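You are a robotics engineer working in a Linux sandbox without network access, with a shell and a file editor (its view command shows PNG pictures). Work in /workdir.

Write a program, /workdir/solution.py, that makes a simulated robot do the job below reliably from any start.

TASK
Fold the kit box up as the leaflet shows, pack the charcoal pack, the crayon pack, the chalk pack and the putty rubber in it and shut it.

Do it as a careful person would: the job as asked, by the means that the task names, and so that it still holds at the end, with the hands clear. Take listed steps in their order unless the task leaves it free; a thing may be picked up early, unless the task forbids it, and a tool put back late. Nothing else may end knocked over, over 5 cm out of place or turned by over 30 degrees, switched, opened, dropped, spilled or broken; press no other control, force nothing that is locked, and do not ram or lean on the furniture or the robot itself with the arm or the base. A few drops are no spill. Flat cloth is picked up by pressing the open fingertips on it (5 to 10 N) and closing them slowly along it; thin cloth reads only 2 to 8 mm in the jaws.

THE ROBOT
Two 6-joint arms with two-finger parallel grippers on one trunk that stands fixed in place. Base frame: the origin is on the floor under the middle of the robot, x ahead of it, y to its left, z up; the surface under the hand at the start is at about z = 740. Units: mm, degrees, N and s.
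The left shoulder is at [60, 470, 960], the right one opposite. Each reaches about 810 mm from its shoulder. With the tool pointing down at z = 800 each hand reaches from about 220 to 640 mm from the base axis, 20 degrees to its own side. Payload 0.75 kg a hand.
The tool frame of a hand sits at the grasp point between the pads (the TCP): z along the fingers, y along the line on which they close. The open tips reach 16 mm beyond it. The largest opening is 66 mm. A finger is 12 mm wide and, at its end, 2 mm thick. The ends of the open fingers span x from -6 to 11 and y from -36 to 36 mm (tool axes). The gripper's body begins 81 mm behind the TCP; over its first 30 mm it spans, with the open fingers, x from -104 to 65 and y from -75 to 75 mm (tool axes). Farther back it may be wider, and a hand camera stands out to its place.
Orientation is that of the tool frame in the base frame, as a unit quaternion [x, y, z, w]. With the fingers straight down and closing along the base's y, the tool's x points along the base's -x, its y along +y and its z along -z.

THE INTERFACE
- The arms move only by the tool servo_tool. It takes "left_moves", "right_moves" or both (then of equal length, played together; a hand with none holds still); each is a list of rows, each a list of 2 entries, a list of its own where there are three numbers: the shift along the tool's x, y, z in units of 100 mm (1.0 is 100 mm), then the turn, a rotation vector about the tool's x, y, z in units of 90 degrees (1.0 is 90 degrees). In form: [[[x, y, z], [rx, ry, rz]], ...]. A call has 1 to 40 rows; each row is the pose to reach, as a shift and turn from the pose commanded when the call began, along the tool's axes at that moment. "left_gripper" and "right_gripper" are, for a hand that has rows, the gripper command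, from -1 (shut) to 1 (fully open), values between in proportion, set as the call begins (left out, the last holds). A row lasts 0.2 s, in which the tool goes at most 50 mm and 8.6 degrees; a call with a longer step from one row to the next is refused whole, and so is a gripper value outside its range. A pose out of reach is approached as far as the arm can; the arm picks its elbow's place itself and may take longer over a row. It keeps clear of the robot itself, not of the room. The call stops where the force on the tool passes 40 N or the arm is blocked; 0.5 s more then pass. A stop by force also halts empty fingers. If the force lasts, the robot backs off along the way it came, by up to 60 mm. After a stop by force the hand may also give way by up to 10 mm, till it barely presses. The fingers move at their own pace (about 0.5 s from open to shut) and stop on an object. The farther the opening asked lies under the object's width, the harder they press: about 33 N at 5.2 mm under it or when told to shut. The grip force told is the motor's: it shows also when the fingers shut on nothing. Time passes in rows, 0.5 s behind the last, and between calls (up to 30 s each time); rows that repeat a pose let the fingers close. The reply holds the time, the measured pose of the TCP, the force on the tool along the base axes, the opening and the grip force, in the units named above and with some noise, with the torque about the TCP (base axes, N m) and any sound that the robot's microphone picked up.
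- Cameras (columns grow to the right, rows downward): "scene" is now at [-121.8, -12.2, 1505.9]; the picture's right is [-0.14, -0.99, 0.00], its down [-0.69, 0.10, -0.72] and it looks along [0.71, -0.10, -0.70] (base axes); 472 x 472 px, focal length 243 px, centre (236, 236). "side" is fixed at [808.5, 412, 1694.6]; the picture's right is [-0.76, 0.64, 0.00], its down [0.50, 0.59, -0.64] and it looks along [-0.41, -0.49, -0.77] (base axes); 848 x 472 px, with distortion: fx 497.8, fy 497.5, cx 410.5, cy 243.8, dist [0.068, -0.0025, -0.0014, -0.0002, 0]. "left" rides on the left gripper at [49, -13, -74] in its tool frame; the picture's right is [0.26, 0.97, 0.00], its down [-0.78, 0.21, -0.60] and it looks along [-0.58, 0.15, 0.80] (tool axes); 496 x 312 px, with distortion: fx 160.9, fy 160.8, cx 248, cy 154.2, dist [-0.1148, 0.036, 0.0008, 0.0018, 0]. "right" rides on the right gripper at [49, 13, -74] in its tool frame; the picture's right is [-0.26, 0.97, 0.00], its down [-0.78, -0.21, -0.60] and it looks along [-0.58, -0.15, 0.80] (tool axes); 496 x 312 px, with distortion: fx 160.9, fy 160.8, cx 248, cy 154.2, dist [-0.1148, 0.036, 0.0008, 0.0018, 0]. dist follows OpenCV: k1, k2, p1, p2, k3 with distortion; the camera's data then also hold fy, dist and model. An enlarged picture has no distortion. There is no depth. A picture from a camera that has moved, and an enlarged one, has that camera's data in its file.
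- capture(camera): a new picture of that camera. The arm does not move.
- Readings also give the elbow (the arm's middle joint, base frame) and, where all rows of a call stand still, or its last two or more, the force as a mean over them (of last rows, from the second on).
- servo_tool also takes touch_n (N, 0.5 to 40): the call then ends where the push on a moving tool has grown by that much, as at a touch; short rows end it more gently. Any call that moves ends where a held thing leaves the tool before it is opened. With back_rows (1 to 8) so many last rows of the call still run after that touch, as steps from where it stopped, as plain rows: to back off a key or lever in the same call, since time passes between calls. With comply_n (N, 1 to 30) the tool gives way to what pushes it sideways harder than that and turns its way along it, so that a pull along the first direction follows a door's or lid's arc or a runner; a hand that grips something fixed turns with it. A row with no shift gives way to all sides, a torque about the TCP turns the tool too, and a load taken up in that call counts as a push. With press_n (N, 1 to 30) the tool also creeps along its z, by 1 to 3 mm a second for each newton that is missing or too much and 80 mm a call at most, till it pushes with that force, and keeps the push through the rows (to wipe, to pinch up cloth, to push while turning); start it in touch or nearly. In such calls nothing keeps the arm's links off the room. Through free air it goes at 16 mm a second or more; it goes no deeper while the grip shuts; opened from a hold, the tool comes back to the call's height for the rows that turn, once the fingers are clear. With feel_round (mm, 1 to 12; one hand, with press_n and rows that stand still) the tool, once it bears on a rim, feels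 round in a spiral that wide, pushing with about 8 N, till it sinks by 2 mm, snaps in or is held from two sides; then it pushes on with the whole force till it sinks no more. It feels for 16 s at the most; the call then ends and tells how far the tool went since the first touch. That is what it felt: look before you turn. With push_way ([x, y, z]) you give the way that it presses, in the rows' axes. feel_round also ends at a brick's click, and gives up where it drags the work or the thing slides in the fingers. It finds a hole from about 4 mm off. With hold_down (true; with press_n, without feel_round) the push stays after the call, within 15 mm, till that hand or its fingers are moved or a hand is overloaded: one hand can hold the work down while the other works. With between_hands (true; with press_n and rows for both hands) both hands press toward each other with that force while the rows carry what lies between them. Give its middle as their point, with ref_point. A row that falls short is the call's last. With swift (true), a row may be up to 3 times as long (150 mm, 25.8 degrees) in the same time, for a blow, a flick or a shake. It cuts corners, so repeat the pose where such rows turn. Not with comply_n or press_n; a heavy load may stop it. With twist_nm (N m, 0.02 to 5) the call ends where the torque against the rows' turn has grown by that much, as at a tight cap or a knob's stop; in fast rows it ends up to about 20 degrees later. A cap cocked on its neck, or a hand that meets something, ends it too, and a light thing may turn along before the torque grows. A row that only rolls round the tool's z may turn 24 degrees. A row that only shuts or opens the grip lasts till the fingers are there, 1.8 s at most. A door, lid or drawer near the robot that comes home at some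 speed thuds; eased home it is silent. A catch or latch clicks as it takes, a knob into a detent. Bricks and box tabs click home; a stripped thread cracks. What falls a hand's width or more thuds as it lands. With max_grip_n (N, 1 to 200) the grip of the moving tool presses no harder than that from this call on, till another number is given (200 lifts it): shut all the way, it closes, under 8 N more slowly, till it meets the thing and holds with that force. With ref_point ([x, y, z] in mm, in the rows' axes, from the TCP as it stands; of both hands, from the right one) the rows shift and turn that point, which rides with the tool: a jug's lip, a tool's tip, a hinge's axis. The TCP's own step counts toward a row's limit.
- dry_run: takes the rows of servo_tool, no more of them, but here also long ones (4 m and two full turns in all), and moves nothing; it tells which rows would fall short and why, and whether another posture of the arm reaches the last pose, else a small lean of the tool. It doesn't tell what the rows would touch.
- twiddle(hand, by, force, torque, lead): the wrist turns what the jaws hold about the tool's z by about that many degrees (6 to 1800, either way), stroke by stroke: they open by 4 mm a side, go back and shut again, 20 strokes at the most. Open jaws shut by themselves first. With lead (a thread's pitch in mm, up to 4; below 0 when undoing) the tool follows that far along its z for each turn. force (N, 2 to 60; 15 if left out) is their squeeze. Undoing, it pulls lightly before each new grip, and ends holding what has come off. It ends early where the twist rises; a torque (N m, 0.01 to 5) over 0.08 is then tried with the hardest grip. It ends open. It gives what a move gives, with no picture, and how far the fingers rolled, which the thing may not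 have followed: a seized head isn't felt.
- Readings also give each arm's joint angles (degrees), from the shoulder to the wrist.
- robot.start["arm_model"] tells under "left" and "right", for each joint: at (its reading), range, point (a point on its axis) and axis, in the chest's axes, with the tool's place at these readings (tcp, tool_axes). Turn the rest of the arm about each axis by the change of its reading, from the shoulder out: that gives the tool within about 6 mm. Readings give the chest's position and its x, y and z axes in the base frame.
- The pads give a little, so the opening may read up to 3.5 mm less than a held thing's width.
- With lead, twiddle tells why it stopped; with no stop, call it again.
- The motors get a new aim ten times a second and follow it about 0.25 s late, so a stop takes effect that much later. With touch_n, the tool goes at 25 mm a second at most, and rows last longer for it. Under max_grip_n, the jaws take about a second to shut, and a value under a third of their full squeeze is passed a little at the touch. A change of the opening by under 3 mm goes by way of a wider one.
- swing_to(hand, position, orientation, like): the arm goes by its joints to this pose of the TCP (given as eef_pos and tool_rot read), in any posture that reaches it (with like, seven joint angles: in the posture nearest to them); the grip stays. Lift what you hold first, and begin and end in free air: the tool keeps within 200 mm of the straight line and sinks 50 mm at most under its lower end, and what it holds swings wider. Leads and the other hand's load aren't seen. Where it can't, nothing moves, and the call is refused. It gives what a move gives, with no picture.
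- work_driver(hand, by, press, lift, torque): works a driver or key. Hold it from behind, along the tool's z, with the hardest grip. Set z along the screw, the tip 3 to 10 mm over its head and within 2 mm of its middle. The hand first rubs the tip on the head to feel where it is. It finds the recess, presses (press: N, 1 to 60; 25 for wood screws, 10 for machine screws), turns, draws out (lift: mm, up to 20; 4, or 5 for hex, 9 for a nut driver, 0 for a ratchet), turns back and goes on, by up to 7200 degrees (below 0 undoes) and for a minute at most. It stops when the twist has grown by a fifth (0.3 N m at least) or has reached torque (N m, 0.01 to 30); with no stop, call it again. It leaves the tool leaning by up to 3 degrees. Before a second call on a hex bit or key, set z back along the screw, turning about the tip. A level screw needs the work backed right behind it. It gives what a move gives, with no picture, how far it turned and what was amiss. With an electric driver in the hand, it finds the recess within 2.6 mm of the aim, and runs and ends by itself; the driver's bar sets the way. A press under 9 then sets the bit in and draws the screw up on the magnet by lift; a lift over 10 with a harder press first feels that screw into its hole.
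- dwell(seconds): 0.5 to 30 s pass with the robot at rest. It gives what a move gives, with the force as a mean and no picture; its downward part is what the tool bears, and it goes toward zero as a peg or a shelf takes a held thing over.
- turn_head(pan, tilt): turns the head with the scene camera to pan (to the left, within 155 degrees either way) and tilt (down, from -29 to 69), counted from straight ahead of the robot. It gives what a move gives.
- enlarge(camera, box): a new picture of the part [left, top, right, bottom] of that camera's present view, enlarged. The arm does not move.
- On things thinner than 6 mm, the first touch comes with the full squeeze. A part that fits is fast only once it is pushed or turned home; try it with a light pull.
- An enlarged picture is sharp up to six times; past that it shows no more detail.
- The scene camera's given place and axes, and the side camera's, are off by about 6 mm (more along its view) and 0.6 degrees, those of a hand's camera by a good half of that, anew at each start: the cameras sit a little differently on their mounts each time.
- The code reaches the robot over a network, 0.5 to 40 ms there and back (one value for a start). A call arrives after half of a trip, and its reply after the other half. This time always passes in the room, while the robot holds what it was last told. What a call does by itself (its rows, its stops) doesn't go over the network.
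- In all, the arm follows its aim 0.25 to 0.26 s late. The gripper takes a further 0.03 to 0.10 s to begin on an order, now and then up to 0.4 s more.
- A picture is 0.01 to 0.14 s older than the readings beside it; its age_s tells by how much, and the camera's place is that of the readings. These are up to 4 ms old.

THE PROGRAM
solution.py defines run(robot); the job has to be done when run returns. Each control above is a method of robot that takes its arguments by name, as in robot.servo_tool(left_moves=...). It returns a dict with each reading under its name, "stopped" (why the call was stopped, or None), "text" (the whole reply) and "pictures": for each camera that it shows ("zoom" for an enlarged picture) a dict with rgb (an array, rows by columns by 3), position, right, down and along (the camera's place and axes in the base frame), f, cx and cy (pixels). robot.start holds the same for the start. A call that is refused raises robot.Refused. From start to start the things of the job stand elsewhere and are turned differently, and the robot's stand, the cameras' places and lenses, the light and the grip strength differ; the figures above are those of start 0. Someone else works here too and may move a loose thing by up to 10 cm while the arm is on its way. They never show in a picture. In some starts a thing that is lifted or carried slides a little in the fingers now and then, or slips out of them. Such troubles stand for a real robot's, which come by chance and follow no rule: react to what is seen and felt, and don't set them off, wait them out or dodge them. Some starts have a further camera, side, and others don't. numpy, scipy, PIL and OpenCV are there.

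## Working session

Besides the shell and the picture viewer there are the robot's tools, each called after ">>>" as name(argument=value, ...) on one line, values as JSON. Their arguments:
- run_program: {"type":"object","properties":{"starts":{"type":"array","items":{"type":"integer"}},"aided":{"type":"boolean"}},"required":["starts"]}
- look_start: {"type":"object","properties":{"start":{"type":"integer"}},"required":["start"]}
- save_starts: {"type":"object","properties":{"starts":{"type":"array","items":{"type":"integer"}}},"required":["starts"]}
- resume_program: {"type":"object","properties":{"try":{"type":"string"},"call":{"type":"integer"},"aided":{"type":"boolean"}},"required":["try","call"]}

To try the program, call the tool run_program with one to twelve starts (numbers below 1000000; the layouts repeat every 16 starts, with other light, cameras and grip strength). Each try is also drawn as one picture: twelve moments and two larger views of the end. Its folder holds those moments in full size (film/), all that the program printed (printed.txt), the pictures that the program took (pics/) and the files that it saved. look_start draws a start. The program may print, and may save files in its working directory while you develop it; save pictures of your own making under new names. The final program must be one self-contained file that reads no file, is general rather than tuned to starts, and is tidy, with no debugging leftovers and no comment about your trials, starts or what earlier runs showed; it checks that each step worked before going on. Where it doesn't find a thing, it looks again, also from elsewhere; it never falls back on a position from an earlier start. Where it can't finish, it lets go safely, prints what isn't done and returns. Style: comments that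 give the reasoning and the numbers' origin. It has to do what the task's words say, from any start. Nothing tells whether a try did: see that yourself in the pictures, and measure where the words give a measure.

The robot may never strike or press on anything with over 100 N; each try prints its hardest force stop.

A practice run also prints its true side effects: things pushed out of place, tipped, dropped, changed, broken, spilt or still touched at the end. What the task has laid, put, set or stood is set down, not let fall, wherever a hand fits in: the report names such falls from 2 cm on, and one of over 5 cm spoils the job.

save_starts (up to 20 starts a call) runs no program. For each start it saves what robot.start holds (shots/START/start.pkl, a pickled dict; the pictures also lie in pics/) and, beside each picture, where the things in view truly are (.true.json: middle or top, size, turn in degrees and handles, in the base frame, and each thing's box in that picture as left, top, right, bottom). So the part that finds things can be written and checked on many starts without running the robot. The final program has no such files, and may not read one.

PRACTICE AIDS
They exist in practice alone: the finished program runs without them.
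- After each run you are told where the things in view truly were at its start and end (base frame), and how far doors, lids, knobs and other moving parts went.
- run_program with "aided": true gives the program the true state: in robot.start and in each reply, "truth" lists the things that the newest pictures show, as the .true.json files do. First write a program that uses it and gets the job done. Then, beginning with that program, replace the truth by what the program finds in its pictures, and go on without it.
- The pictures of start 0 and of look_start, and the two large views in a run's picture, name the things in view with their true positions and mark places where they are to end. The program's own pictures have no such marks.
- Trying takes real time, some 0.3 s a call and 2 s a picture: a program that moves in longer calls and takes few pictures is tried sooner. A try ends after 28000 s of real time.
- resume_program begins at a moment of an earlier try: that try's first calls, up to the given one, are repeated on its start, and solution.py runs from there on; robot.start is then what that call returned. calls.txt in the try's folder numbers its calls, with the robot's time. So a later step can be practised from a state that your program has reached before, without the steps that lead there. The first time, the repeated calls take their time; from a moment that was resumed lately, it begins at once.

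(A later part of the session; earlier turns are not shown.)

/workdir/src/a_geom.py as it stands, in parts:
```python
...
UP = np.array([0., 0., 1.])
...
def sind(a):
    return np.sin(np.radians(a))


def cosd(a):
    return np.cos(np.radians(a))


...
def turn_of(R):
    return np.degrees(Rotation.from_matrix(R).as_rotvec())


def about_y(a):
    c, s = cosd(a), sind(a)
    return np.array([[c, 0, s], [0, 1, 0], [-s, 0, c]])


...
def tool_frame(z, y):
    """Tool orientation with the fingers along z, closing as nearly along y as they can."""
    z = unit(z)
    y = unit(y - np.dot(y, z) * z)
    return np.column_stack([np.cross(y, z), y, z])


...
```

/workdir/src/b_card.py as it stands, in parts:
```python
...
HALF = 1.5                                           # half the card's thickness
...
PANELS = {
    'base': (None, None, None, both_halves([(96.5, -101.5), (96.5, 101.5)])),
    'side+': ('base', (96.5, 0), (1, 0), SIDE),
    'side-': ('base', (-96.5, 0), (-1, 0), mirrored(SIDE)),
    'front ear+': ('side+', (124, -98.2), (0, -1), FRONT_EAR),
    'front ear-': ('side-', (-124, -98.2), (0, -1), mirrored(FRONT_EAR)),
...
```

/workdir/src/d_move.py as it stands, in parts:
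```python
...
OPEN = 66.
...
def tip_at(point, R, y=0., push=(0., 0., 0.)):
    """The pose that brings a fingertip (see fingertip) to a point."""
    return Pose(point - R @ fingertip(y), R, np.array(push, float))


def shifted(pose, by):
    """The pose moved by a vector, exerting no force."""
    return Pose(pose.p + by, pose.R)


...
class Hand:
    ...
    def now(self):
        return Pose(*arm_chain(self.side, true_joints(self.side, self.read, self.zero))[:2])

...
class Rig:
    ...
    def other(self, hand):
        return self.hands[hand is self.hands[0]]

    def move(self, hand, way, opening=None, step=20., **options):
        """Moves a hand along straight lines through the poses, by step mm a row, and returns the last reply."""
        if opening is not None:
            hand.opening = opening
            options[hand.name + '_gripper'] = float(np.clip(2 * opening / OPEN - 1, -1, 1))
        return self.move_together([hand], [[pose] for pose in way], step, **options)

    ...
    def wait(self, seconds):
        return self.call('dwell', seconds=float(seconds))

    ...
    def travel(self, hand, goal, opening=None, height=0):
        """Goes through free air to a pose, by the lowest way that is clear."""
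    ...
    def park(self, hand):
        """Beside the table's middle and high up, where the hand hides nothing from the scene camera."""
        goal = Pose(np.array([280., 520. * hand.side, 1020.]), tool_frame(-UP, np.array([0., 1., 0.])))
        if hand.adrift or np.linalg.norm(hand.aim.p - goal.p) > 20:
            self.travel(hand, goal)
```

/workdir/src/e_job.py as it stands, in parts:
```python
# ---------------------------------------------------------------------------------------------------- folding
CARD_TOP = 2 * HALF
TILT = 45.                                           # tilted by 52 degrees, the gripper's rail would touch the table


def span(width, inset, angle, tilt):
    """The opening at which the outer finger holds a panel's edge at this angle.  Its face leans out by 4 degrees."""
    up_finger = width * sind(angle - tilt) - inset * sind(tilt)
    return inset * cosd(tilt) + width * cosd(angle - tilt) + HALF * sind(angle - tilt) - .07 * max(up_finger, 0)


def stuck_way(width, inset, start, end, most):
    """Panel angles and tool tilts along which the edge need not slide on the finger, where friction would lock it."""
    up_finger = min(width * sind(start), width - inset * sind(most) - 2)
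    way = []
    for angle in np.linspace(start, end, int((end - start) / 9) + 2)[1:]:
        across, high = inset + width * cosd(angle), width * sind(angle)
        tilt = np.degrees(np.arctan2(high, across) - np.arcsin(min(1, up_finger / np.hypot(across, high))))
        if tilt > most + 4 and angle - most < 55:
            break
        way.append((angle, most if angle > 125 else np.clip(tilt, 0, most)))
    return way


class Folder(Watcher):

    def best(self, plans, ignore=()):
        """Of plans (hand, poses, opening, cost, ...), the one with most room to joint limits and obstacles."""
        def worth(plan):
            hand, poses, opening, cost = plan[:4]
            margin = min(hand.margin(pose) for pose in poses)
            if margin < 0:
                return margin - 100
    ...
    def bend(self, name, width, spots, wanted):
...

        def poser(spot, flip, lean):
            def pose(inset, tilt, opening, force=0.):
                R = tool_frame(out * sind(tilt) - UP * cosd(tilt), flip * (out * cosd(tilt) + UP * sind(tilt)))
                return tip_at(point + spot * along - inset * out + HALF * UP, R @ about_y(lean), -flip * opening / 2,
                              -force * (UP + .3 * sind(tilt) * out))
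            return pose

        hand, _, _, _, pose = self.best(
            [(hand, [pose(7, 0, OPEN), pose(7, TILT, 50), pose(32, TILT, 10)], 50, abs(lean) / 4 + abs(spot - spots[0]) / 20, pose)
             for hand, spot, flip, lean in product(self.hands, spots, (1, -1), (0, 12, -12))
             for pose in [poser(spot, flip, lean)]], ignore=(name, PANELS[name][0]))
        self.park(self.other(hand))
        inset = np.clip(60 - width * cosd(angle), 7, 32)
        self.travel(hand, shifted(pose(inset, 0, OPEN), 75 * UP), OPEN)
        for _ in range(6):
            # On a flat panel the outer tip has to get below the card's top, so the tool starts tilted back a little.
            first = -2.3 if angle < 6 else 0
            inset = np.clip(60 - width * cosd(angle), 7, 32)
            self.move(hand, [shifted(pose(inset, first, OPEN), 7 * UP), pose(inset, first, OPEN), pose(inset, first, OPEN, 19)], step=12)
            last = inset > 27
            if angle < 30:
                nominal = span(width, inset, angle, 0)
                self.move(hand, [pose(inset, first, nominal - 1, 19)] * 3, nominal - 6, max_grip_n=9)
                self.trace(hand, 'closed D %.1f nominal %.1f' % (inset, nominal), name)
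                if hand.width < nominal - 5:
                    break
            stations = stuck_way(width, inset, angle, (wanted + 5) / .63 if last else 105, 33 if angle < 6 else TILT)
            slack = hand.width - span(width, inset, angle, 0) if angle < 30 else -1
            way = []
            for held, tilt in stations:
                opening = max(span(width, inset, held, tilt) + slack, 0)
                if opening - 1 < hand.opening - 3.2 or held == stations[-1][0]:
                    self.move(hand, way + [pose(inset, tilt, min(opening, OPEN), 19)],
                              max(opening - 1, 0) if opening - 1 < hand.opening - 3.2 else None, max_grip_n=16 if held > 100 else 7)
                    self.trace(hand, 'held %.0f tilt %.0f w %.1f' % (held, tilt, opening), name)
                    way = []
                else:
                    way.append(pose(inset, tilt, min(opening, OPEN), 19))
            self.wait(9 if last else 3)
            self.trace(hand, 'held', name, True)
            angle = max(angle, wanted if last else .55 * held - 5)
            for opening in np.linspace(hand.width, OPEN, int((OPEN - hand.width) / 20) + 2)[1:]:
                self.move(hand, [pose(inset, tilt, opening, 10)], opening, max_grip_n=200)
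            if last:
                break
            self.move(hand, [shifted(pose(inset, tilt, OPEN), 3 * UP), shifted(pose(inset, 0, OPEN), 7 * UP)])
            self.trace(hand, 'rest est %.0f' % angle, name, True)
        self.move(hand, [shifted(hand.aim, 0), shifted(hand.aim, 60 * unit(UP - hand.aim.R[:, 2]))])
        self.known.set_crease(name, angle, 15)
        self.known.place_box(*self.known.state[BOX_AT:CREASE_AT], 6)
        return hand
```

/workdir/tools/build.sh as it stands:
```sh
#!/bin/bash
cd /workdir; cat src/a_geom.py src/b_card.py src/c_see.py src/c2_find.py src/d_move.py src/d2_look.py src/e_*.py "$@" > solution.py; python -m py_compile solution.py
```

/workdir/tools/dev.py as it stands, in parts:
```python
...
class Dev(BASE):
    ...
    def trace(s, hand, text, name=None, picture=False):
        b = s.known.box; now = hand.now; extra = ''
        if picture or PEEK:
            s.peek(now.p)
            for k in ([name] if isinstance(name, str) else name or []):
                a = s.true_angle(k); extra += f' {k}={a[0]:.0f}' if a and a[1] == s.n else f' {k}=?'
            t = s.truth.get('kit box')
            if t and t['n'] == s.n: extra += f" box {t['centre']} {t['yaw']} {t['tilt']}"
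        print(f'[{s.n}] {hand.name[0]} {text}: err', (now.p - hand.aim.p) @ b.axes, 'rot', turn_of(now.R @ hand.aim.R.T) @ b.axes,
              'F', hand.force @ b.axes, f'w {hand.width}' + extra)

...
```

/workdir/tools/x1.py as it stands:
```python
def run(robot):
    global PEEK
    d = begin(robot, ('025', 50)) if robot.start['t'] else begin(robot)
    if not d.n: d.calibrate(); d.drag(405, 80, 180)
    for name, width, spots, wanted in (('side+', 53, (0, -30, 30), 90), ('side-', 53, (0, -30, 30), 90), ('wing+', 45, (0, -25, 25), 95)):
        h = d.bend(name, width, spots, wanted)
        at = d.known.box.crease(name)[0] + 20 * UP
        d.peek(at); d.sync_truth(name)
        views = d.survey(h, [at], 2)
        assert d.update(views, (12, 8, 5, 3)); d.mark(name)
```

>>> resume_program(try="025_start4", call=50, aided=true)

```text
start 4: the program crashed; ended at 192 s after 37 calls; force stops 1, the hardest at 40 N; side effects: kit box right side is still touched; picture: runs/026_start4/film.png
truly, at the start (base frame, mm): kit box middle [412.0, 35.0, 741.0], turned -165.0 degrees; charcoal pack middle [512.0, 430.0, 749.0], turned -65.0 degrees; kit box inside top [413.0, 33.0, 743.0], turned -165.0 degrees; crayon pack middle [650.0, 365.0, 748.0], turned 138.0 degrees; chalk pack middle [631.0, -557.0, 750.0], turned 45.0 degrees; putty rubber middle [500.0, -499.0, 749.0], turned 42.0 degrees; kit box front wall middle [378.0, 158.0, 741.0], turned to -0.0 degrees (shut 90.0, open 0.0); kit box wall top middle [370.0, 187.0, 741.0], turned to -0.0 degrees (shut 90.0, open 0.0); kit box right lid wing middle [371.0, -241.0, 741.0], turned to 0.0 degrees (shut 90.0, open 0.0); kit box right back ear middle [328.0, -121.0, 741.0], turned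 to 0.0 degrees (shut 90.0, open 0.0); kit box inner wall middle [362.0, 215.0, 741.0], turned to 0.0 degrees (shut 90.0, open 0.0); kit box lid middle [479.0, -207.0, 741.0], turned to 0.0 degrees (shut 90.0, open 0.0); kit box left front ear middle [497.0, 190.0, 741.0], turned to -0.0 degrees (shut 90.0, open 0.0); kit box back wall middle [447.0, -89.0, 741.0], turned to -0.0 degrees (shut 90.0, open 0.0); kit box right front ear middle [260.0, 125.0, 741.0], turned to -0.0 degrees (shut 90.0, open 0.0); kit box left side middle [531.0, 68.0, 741.0], turned to 0.0 degrees (shut 90.0, open 0.0)
truly, at the end (base frame, mm): kit box middle [429.0, 71.0, 741.0], turned -178.0 degrees; charcoal pack middle [512.0, 430.0, 749.0], turned -65.0 degrees; kit box inside top [430.0, 69.0, 743.0], turned -178.0 degrees; crayon pack middle [650.0, 365.0, 748.0], turned 138.0 degrees; chalk pack middle [631.0, -557.0, 750.0], turned 45.0 degrees; putty rubber middle [500.0, -499.0, 749.0], turned 42.0 degrees; kit box right side middle [318.0, 66.0, 764.0], turned to 56.7 degrees (shut 90.0, open 0.0); kit box right front ear middle [314.0, 194.0, 764.0], turned to 0.0 degrees (shut 90.0, open 0.0); kit box front wall middle [425.0, 199.0, 742.0], turned to 0.4 degrees (shut 90.0, open 0.0); kit box wall top middle [423.0, 229.0, 742.0], turned to 0.2 degrees (shut 90.0, open 0.0); kit box right back ear middle [323.0, -61.0, 764.0], turned to 0.0 degrees (shut 90.0, open 0.0); kit box inner wall middle [422.0, 258.0, 742.0], turned to -0.0 degrees (shut 90.0, open 0.0); kit box back wall middle [434.0, -58.0, 741.0], turned to 0.0 degrees (shut 90.0, open 0.0); kit box left side middle [553.0, 75.0, 742.0], turned to 0.1 degrees (shut 90.0, open 0.0); kit box left front ear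 middle [548.0, 203.0, 742.0], turned to 0.2 degrees (shut 90.0, open 0.0); kit box left back ear middle [557.0, -52.0, 742.0], turned to 0.1 degrees (shut 90.0, open 0.0)
truly, parts that move: kit box front wall turns from 90 (shut) to 0 (open) degrees: -0 at the start, -0 to 0.4 on the way, 0.4 at the end; kit box wall top turns from 90 (shut) to 0 (open) degrees: -0 at the start, -0 to 0.2 on the way, 0.2 at the end; kit box right lid wing turns from 90 (shut) to 0 (open) degrees: 0 at the start, 0 to 0.2 on the way, 0.2 at the end; kit box right back ear turns from 90 (shut) to 0 (open) degrees: 0 at the start, 0 to 0 on the way, 0 at the end; kit box inner wall turns from 90 (shut) to 0 (open) degrees: 0 at the start, 0 to 0 on the way, -0 at the end; kit box lid turns from 90 (shut) to 0 (open) degrees: 0 at the start, 0 to 0 on the way, 0 at the end; kit box left front ear turns from 90 (shut) to 0 (open) degrees: -0 at the start, -0 to 0.2 on the way, 0.2 at the end; kit box back wall turns from 90 (shut) to 0 (open) degrees: -0 at the start, -0 to 0.1 on the way, 0 at the end
] rot [ 0.  -0.  -0.6] F [ 6.6 -6.8 18.6] w 56.3
[70] l held 63 tilt 25 w 52.6: err [-0.9  0.5  1.2] rot [ 0.5  0.4 -0.4] F [ 5.8 -5.1 18.6] w 52.2
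[71] l held 80 tilt 38 w 48.8: err [-0.   0.8  1.8] rot [ 0.7 -0.1 -0.5] F [ 8.5 -4.6 18.6] w 46.9
[72] l held 88 tilt 45 w 46.6: err [4.6 1.7 3.7] rot [ 0.5 -0.5 -0.8] F [13.  -8.7 22.9] w 51.3
[74] l held: err [4.5 2.  3.5] rot [ 0.3 -0.9 -0.8] F [12.3 -7.2 21.9] w 50.6 side+=56 box [417.0, 73.0, 741.0] -177.0 0
[77] l rest est 44: err [ 0.2 -0.6 -0.6] rot [-0.1 -0.5 -0. ] F [-4.   7.5 -4.4] w 66.0 side+=37 box [418.0, 73.0, 741.0] -177.0 0
[79] l held 52 tilt 6 w 55.9: err [-0.6 -0.1  1.1] rot [-0.1 -0.2 -0.5] F [ 4.6 -5.6 19.4] w 55.8
[80] l held 70 tilt 17 w 50.5: err [ 0.5 -0.1  1.5] rot [ 0.3  0.3 -0.4] F [ 8.4 -8.1 19.9] w 53.4
[81] l held 79 tilt 23 w 47.2: err [ 0.9 -0.   2.4] rot [ 0.2 -0.2 -0.2] F [ 8.4 -7.6 20.5] w 51.9
[82] l held 87 tilt 28 w 43.6: err [1.3 0.4 3.3] rot [ 0.2 -0.4 -0.4] F [10.8 -9.3 22.6] w 50.2
[83] l held 96 tilt 33 w 39.7: err [1.8 0.6 4.3] rot [ 0.2 -0.4 -0.4] F [ 12.4 -10.4  23.1] w 48.7
[84] l held 105 tilt 38 w 35.4: err [4.  1.5 3.8] rot [ 0.5 -0.5 -0.8] F [14.5 -9.9 23.4] w 39.2
[86] l held: err [3.6 1.7 3.8] rot [ 0.5 -0.5 -1. ] F [10.5 -7.9 23.3] w 39.2 side+=74 box [427.0, 71.0, 741.0] -178.0 0
STOP 87 stopped in row 2 (left hand): the force on the tool passed its limit at 40 N (the readings are from after the stop); the commanded pose is now the measured one
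Traceback (most recent call last):
  File "solution.py", line 1112, in run
    h = d.bend(name, width, spots, wanted)
  File "solution.py", line 989, in bend
    self.move(hand, [pose(inset, tilt, opening, 10)], opening, max_grip_n=200)
    ~~~~~~~~~^^^^^^^^^^^^^^^^^^^^^^^^^^^^^^^^^^^^^^^^^^^^^^^^^^^^^^^^^^^^^^^^^
  File "solution.py", line 674, in move
    return self.move_together([hand], [[pose] for pose in way], step, **options)
           ~~~~~~~~~~~~~~~~~~^^^^^^^^^^^^^^^^^^^^^^^^^^^^^^^^^^^^^^^^^^^^^^^^^^^
  File "solution.py", line 696, in move_together
    raise Trouble(reply['stopped'] or 'a pose was not reached')
<run_path>.Trouble: stopped in row 2 (left hand): the force on the tool passed its limit at 40 N (the readings are from after the stop); the commanded pose is now the measured one
```

```bash
cd /workdir; head -3 runs/025_start4/calls.txt; tail -1 runs/025_start4/calls.txt; cat runs/026_start4/printed.txt | sed 's/rot \[[^]]*\] //' | cut -c1-150 | head -64
```

```text
1 5.0 s servo_tool
2 5.8 s swing_to
3 10.5 s servo_tool
109 247.7 s capture
[53] l closed D 7.0 nominal 60.0: err [ 0.1 -0.5  0.5] F [ 6.7 -6.8 19. ] w 59.4
[54] l held 35 tilt 31 w 58.4: err [-0.7  0.5  1. ] F [ 7.9 -4.2 16.6] w 56.3
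[56] l held: err [-0.8  0.5  1.1] F [ 5.4 -4.2 16.6] w 56.3 side+=38 box [409.0, 74.0, 741.0] -177.0 0
[59] l rest est 14: err [-0.1 -0.2 -0.3] F [-5.5  7.6 -4.2] w 65.9 side+=17 box [409.0, 75.0, 741.0] -177.0 0
[61] l closed D 8.6 nominal 59.5: err [ 0.6 -0.1  0.8] F [ 6.2 -8.  20.9] w 57.2
[62] l held 64 tilt 43 w 53.2: err [-0.3  0.5  1.4] F [ 9.1 -6.5 19.5] w 52.0
[64] l held: err [-0.6  0.5  1.5] F [ 8.4 -4.8 19.5] w 52.6 side+=66 box [409.0, 75.0, 741.0] -177.0 0
[67] l rest est 30: err [ 0.2 -0.3 -0.4] F [-4.6  7.9 -5.2] w 65.8 side+=35 box [411.0, 74.0, 742.0] -177.0 0
[69] l held 38 tilt 6 w 56.9: err [-0.8  0.2  0.7] F [ 6.6 -6.8 18.6] w 56.3
[70] l held 63 tilt 25 w 52.6: err [-0.9  0.5  1.2] F [ 5.8 -5.1 18.6] w 52.2
[71] l held 80 tilt 38 w 48.8: err [-0.   0.8  1.8] F [ 8.5 -4.6 18.6] w 46.9
[72] l held 88 tilt 45 w 46.6: err [4.6 1.7 3.7] F [13.  -8.7 22.9] w 51.3
[74] l held: err [4.5 2.  3.5] F [12.3 -7.2 21.9] w 50.6 side+=56 box [417.0, 73.0, 741.0] -177.0 0
[77] l rest est 44: err [ 0.2 -0.6 -0.6] F [-4.   7.5 -4.4] w 66.0 side+=37 box [418.0, 73.0, 741.0] -177.0 0
[79] l held 52 tilt 6 w 55.9: err [-0.6 -0.1  1.1] F [ 4.6 -5.6 19.4] w 55.8
[80] l held 70 tilt 17 w 50.5: err [ 0.5 -0.1  1.5] F [ 8.4 -8.1 19.9] w 53.4
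[81] l held 79 tilt 23 w 47.2: err [ 0.9 -0.   2.4] F [ 8.4 -7.6 20.5] w 51.9
[82] l held 87 tilt 28 w 43.6: err [1.3 0.4 3.3] F [10.8 -9.3 22.6] w 50.2
[83] l held 96 tilt 33 w 39.7: err [1.8 0.6 4.3] F [ 12.4 -10.4  23.1] w 48.7
[84] l held 105 tilt 38 w 35.4: err [4.  1.5 3.8] F [14.5 -9.9 23.4] w 39.2
[86] l held: err [3.6 1.7 3.8] F [10.5 -7.9 23.3] w 39.2 side+=74 box [427.0, 71.0, 741.0] -178.0 0
STOP 87 stopped in row 2 (left hand): the force on the tool passed its limit at 40 N (the readings are from after the stop); the commanded pose is now
Traceback (most recent call last):
  File "solution.py", line 1112, in run
    h = d.bend(name, width, spots, wanted)
  File "solution.py", line 989, in bend
    self.move(hand, [pose(inset, tilt, opening, 10)], opening, max_grip_n=200)
    ~~~~~~~~~^^^^^^^^^^^^^^^^^^^^^^^^^^^^^^^^^^^^^^^^^^^^^^^^^^^^^^^^^^^^^^^^^
  File "solution.py", line 674, in move
    return self.move_together([hand], [[pose] for pose in way], step, **options)
           ~~~~~~~~~~~~~~~~~~^^^^^^^^^^^^^^^^^^^^^^^^^^^^^^^^^^^^^^^^^^^^^^^^^^^
  File "solution.py", line 696, in move_together
    raise Trouble(reply['stopped'] or 'a pose was not reached')
<run_path>.Trouble: stopped in row 2 (left hand): the force on the tool passed its limit at 40 N (the readings are from after the stop); the commanded
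```

```bash
cd /workdir; python - <<'E'
s=open('src/e_job.py').read()
a=s.index("def stuck_way"); b=s.index("class Folder")
s=s[:a]+'''def held_angle(width, inset, opening, tilt):
    """The reverse of span."""
    angles = np.arange(tilt, tilt + 150.)
    return np.interp(-opening, [-span(width, inset, angle, tilt) for angle in angles], angles)


'''+s[b:]
a=s.index("        def poser(spot"); b=s.index("        self.move(hand, [shifted(hand.aim, 0), shifted(hand.aim, 60")
s=s[:a]+'''        def poser(spot, flip, lean):
            def pose(inset, tilt, opening, force=0., rock=0.):
                R = tool_frame(out * sind(tilt) - UP * cosd(tilt), flip * (out * cosd(tilt) + UP * sind(tilt)))
                return tip_at(point + spot * along - inset * out + HALF * UP, R @ about_y(lean + rock), -flip * opening / 2,
                              -force * (UP + .25 * sind(tilt) * out))
            return pose

        hand, _, _, _, pose = self.best(
            [(hand, [pose(7, 0, OPEN, 0, ROCK), pose(7, 0, OPEN, 0, -ROCK), pose(7, TILT, 50), pose(32, TILT, 10)], 50,
              abs(lean) / 4 + abs(spot - spots[0]) / 20, pose)
             for hand, spot, flip, lean in product(self.hands, spots, (1, -1), (0, 12, -12))
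             for pose in [poser(spot, flip, lean)]], ignore=(name, PANELS[name][0]))
        self.park(self.other(hand))
        inset = np.clip(60 - width * cosd(angle), 7, 32)
        self.travel(hand, shifted(pose(inset, 0, OPEN), 75 * UP), OPEN)
        for _ in range(6):
            flat = angle < 6
            inset = np.clip(60 - width * cosd(angle), 7, 32)
            last = inset > 27
            # On a flat panel the outer tip has to get below the card's top, so the tool starts tilted back a little.
            tilt = -2.3 if flat else 0
            self.move(hand, [shifted(pose(inset, tilt, OPEN), 7 * UP), pose(inset, tilt, OPEN), pose(inset, tilt, OPEN, 19)], step=12)
            if flat:
                self.move(hand, [pose(inset, tilt, inset + width - 1, 19)] * 3, inset + width - 6, max_grip_n=9)
                self.trace(hand, 'closed D %.1f' % inset, name)
                tilt = 32
                self.move(hand, [pose(inset, tilt, hand.width - 2, 19)])
            else:
                goal = span(width, inset, 117, TILT)
                opening = span(width, inset, angle, 0)
                for i in range(10):
                    opening = max(goal, opening - 7)
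                    self.move(hand, [pose(inset, 0, opening + 1, 19, ROCK * (-1) ** i)] * 2, opening, max_grip_n=11)
                    self.trace(hand, 'rock %.1f' % opening, name)
                    if hand.width < goal + 4:
                        break
                    opening = hand.width
                tilt = TILT
                self.move(hand, [pose(inset, 0, hand.width, 19), pose(inset, tilt, hand.width, 19)])
                self.trace(hand, 'tilted D %.0f' % inset, name, True)
                if last:
                    end = max(0, span(width, inset, (wanted + 5) / .63, tilt) - 1)
                    for opening in np.linspace(hand.width, end, 5)[1:]:
                        self.move(hand, [pose(inset, tilt, opening, 19)], opening, max_grip_n=18)
                        self.trace(hand, 'closing %.1f' % opening, name)
            held = 38 if flat else held_angle(width, inset, hand.width, tilt)
            self.wait(9 if last else 3)
            self.trace(hand, 'held %.0f' % held, name, True)
            angle = max(angle, .63 * held - 5 if last else .55 * held - 6)
            if hand.width < 48:
                tilt = 0
                self.move(hand, [pose(inset, tilt, hand.width, 15)])
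            self.move(hand, [pose(inset, tilt, hand.width, 8)])
            for opening in np.linspace(hand.width, OPEN, int((OPEN - hand.width) / 22) + 2)[1:]:
                self.move(hand, [pose(inset, tilt, opening, 8)], opening, max_grip_n=200)
            if last:
                break
            self.move(hand, [shifted(pose(inset, tilt, OPEN), 3 * UP), shifted(pose(inset, 0, OPEN), 7 * UP)])
            self.trace(hand, 'rest est %.0f' % angle, name, True)
'''+s[b:]
s=s.replace("CARD_TOP = 2 * HALF\n","CARD_TOP = 2 * HALF\nROCK = 10.\n")
open('src/e_job.py','w').write(s)
s=open('tools/dev.py').read()
s=s.replace("""'rot', turn_of(now.R @ hand.aim.R.T) @ b.axes,
              'F',""","""'F',""")
s+='''

def quiet(f):
    """keeps the reply short: the print-out goes to a file"""
    def run(robot):
        import sys, traceback
        out = sys.stdout; sys.stdout = open('trace.txt', 'w', buffering=1)
        try: f(robot)
        except BaseException:
            tb = traceback.format_exc(); print(tb); sys.stdout = out; print(tb[-500:])
        sys.stdout = out
    return run
'''
open('tools/dev.py','w').write(s)
s=open('tools/x1.py').read()
s=s.replace("def run(robot)","@quiet\ndef run(robot)")
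open('tools/x1.py','w').write(s)
E
tools/build.sh tools/dev.py tools/x1.py; python tools/mock2.py 4 2>&1 | tail -8
```

```text
  File "<string>", line 1119, in run
  File "<string>", line 1130, in run
  File "<string>", line 979, in bend
  File "<string>", line 674, in move
  File "<string>", line 681, in move_together
Trouble: a pose is out of reach

mock ok, t= 165.80000000000004 calls 106
```

>>> resume_program(try="025_start4", call=50, aided=true)

```text
start 4: the program ran to its end; ended at 241 s after 69 calls; force stops 0; side effects: none; picture: runs/027_start4/film.png
truly, at the start (base frame, mm): kit box middle [412.0, 35.0, 741.0], turned -165.0 degrees; charcoal pack middle [512.0, 430.0, 749.0], turned -65.0 degrees; kit box inside top [413.0, 33.0, 743.0], turned -165.0 degrees; crayon pack middle [650.0, 365.0, 748.0], turned 138.0 degrees; chalk pack middle [631.0, -557.0, 750.0], turned 45.0 degrees; putty rubber middle [500.0, -499.0, 749.0], turned 42.0 degrees; kit box front wall middle [378.0, 158.0, 741.0], turned to -0.0 degrees (shut 90.0, open 0.0); kit box wall top middle [370.0, 187.0, 741.0], turned to -0.0 degrees (shut 90.0, open 0.0); kit box right lid wing middle [371.0, -241.0, 741.0], turned to 0.0 degrees (shut 90.0, open 0.0); kit box right back ear middle [328.0, -121.0, 741.0], turned to 0.0 degrees (shut 90.0, open 0.0); kit box inner wall middle [362.0, 215.0, 741.0], turned to 0.0 degrees (shut 90.0, open 0.0); kit box lid middle [479.0, -207.0, 741.0], turned to 0.0 degrees (shut 90.0, open 0.0); kit box left front ear middle [497.0, 190.0, 741.0], turned to -0.0 degrees (shut 90.0, open 0.0); kit box back wall middle [447.0, -89.0, 741.0], turned to -0.0 degrees (shut 90.0, open 0.0); kit box right front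 ear middle [260.0, 125.0, 741.0], turned to -0.0 degrees (shut 90.0, open 0.0); kit box left side middle [531.0, 68.0, 741.0], turned to 0.0 degrees (shut 90.0, open 0.0)
truly, at the end (base frame, mm): kit box middle [378.0, 76.0, 742.0], turned -174.0 degrees; charcoal pack middle [512.0, 430.0, 749.0], turned -65.0 degrees; kit box inside top [378.0, 75.0, 743.0], turned -174.0 degrees; crayon pack middle [650.0, 365.0, 748.0], turned 138.0 degrees; chalk pack middle [631.0, -557.0, 750.0], turned 45.0 degrees; putty rubber middle [500.0, -499.0, 749.0], turned 42.0 degrees; kit box front wall middle [364.0, 204.0, 742.0], turned to 0.0 degrees (shut 90.0, open 0.0); kit box wall top middle [361.0, 234.0, 742.0], turned to 0.2 degrees (shut 90.0, open 0.0); kit box right front ear middle [242.0, 191.0, 743.0], turned to 0.2 degrees (shut 90.0, open 0.0); kit box right side middle [255.0, 64.0, 743.0], turned to 2.3 degrees (shut 90.0, open 0.0); kit box inner wall middle [358.0, 263.0, 742.0], turned to -0.0 degrees (shut 90.0, open 0.0); kit box left front ear middle [487.0, 216.0, 742.0], turned to 0.3 degrees (shut 90.0, open 0.0); kit box left side middle [500.0, 89.0, 742.0], turned to 0.1 degrees (shut 90.0, open 0.0); kit box back wall middle [391.0, -51.0, 742.0], turned to -0.0 degrees (shut 90.0, open 0.0); kit box right back ear middle [269.0, -63.0, 743.0], turned to 0.2 degrees (shut 90.0, open 0.0); kit box left back ear middle [513.0, -38.0, 742.0], turned to 0.0 degrees (shut 90.0, open 0.0)
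truly, parts that move: kit box front wall turns from 90 (shut) to 0 (open) degrees: -0 at the start, -0 to 0.4 on the way, 0 at the end; kit box wall top turns from 90 (shut) to 0 (open) degrees: -0 at the start, -0 to 0.2 on the way, 0.2 at the end; kit box right lid wing turns from 90 (shut) to 0 (open) degrees: 0 at the start, 0 to 0.1 on the way, 0.1 at the end; kit box right back ear turns from 90 (shut) to 0 (open) degrees: 0 at the start, 0 to 0.2 on the way, 0.2 at the end; kit box inner wall turns from 90 (shut) to 0 (open) degrees: 0 at the start, 0 to 0 on the way, -0 at the end; kit box lid turns from 90 (shut) to 0 (open) degrees: 0 at the start, 0 to 0 on the way, 0 at the end; kit box left front ear turns from 90 (shut) to 0 (open) degrees: -0 at the start, -0 to 0.3 on the way, 0.3 at the end; kit box back wall turns from 90 (shut) to 0 (open) degrees: -0 at the start, -0 to 0.1 on the way, -0 at the end
Traceback (most recent call last):
  File "solution.py", line 1119, in run
    try: f(robot)
         ~^^^^^^^
  File "solution.py", line 1134, in run
    assert d.update(views, (12, 8, 5, 3)); d.mark(name)
           ~~~~~~~~^^^^^^^^^^^^^^^^^^^^^^
AssertionError
```

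```bash
cd /workdir; cat runs/027_start4/trace.txt | cut -c1-140 | head -100
```

```text
[53] l closed D 7.0: err [-0.1 -0.4  0.3] F [ 4.3 -7.8 19.2] w 60.2
[56] l held 38: err [-3.4 -0.  -0.2] F [-0.3 -0.2 15.8] w 51.9 side+=2 box [408.0, 74.0, 741.0] -177.0 0
[60] l rest est 15: err [-0.6  0.1 -0.2] F [-4.7  7.4 -4.6] w 65.8 side+=2 box [409.0, 74.0, 741.0] -177.0 0
[62] l rock 52.4: err [3.8 0.  1.3] F [ 1.1  2.8 11.8] w 59.0
[63] l rock 52.0: err [ 3.8 -0.2  0.1] F [  8.1 -10.4  19.3] w 58.0
[64] l rock 51.0: err [ 4.5 -0.2  1.2] F [ 0.5  3.6 10. ] w 55.9
[65] l rock 48.9: err [ 4.1  0.6 -0.1] F [ 6.4 -8.2 19. ] w 55.0
[66] l rock 48.0: err [4.8 0.3 1.3] F [ 1.4  4.3 10.1] w 53.4
[67] l rock 46.4: err [ 4.6  0.4 -0.2] F [ 8.1 -7.9 19.5] w 51.5
[68] l rock 44.5: err [5.  0.4 1.5] F [ 1.1  3.1 11.3] w 50.7
[69] l rock 43.7: err [ 4.7  0.6 -0.2] F [ 7.7 -7.9 18.8] w 50.1
[70] l rock 43.1: err [4.4 0.1 1.4] F [ 0.8  3.6 10.7] w 49.5
[71] l rock 42.5: err [3.6 0.4 0. ] F [ 6.4 -6.8 18.2] w 48.7
[73] l tilted D 9: err [-1.   0.8  0.6] F [ 1.3 -0.4 17.3] w 45.4 side+=1 box [419.0, 75.0, 741.0] -177.0 0
[75] l held 86: err [-2.1  0.5 -1.3] F [ 1.6  0.  14.5] w 40.4 side+=1 box [419.0, 75.0, 741.0] -177.0 0
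[81] l rest est 41: err [ 0.2 -1.4 -1.5] F [-3.1  5.8 -5.8] w 65.6 side+=2 box [406.0, 79.0, 741.0] -176.0 0
[83] l rock 51.5: err [ 1.3 -0.3  1.7] F [-1.   4.6  8. ] w 53.0
[84] l rock 46.0: err [ 2.4 -0.4 -0.1] F [ 5.7 -8.1 18.5] w 46.0
[85] l rock 39.0: err [ 2.3 -1.5  1.8] F [-0.6  1.2 11.7] w 39.2
[86] l rock 32.2: err [ 2.2 -1.1  0. ] F [ 5.7 -8.8 18.4] w 31.5
[88] l tilted D 20: err [ 0.5 -0.2  1. ] F [ 8.  -7.8 19.6] w 29.1 side+=2 box [406.0, 78.0, 741.0] -176.0 0
[90] l held 117: err [ 0.3 -0.2  0.9] F [ 7.1 -7.2 17.9] w 29.0 side+=2 box [406.0, 78.0, 741.0] -176.0 0
[96] l rest est 59: err [ 0.8 -0.4 -1.6] F [-4.2  6.1 -5.4] w 65.9 side+=2 box [390.0, 79.0, 741.0] -175.0 0
[98] l rock 50.7: err [ 0.8 -0.2  1.9] F [-3.   4.2  6.2] w 51.7
[99] l rock 44.7: err [ 1.5 -0.   0.2] F [ 5.7 -7.4 17.6] w 44.3
[100] l rock 38.5: err [-0.4 -1.7  1.9] F [-1.9  4.2  7.3] w 39.3
[102] l tilted D 32: err [-2.5 -1.   0.6] F [ 5.2 -6.4 17.6] w 35.8 side+=2 box [391.0, 79.0, 741.0] -175.0 0
[103] l closing 28.5: err [ 0.  -1.6  0.8] F [ 11.1 -11.   22. ] w 25.2
[104] l closing 21.2: err [ 0.7 -2.   0.8] F [ 12.6 -10.6  20.9] w 17.7
[105] l closing 13.9: err [ 1.2 -2.2  0.2] F [ 11.6 -12.5  21.9] w 10.0
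[106] l closing 6.7: err [ 2.3 -1.6  1.9] F [10.  -9.5 23.6] w 6.9
[108] l held 152: err [ 1.9 -1.2  1.9] F [ 13.9 -11.4  25.5] w 6.7 side+=2 box [391.0, 79.0, 741.0] -175.0 0
[119] update False box [407.1  75.6] -177.1 true [378.0, 76.0] -174.0 tilt 0 | side+ 2/2
Traceback (most recent call last):
  File "solution.py", line 1119, in run
    try: f(robot)
         ~^^^^^^^
  File "solution.py", line 1134, in run
    assert d.update(views, (12, 8, 5, 3)); d.mark(name)
           ~~~~~~~~^^^^^^^^^^^^^^^^^^^^^^
AssertionError
```

```bash
cd /workdir; ls; ls src tools; wc -l src/*.py tools/*.py; ls runs | tail -20
```

```text
__pycache__
log.pkl
pics
runs
shots
solution.py
src
start0
states.pkl
tools
views.pkl
src:
a_geom.py
b_card.py
c2_find.py
c_see.py
d2_look.py
d_move.py
e_job.py

tools:
build.sh
common.py
dev.py
drawfit.py
e1.py
e10.py
e2.py
e3.py
e4.py
e5.py
e6.py
e7.py
e8.py
e9.py
fitarm.py
fitj.py
fitviews.py
lib0.py
lib1.py
load.py
mock.py
mock2.py
mont.py
vis.py
x1.py
x2.py
x3.py
   152 src/a_geom.py
   135 src/b_card.py
    56 src/c2_find.py
   225 src/c_see.py
    99 src/d2_look.py
   199 src/d_move.py
   138 src/e_job.py
    21 tools/common.py
   119 tools/dev.py
     5 tools/drawfit.py
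    12 tools/e1.py
    14 tools/e10.py
    19 tools/e2.py
    21 tools/e3.py
    31 tools/e4.py
    29 tools/e5.py
    21 tools/e6.py
    42 tools/e7.py
    23 tools/e8.py
    19 tools/e9.py
    22 tools/fitarm.py
    31 tools/fitj.py
    17 tools/fitviews.py
   127 tools/lib0.py
   167 tools/lib1.py
    10 tools/load.py
    48 tools/mock.py
    60 tools/mock2.py
    12 tools/mont.py
   121 tools/vis.py
    11 tools/x1.py
    25 tools/x2.py
    10 tools/x3.py
  2041 total
008_start4
009_start4
010_start4
011_start13
012_start13
013_start2
014_start13
014_start4
015_start4
016_start4
017_start4
018_start4
019_start4
020_start4
022_start4
023_start4
024_start4
025_start4
026_start4
027_start4
```

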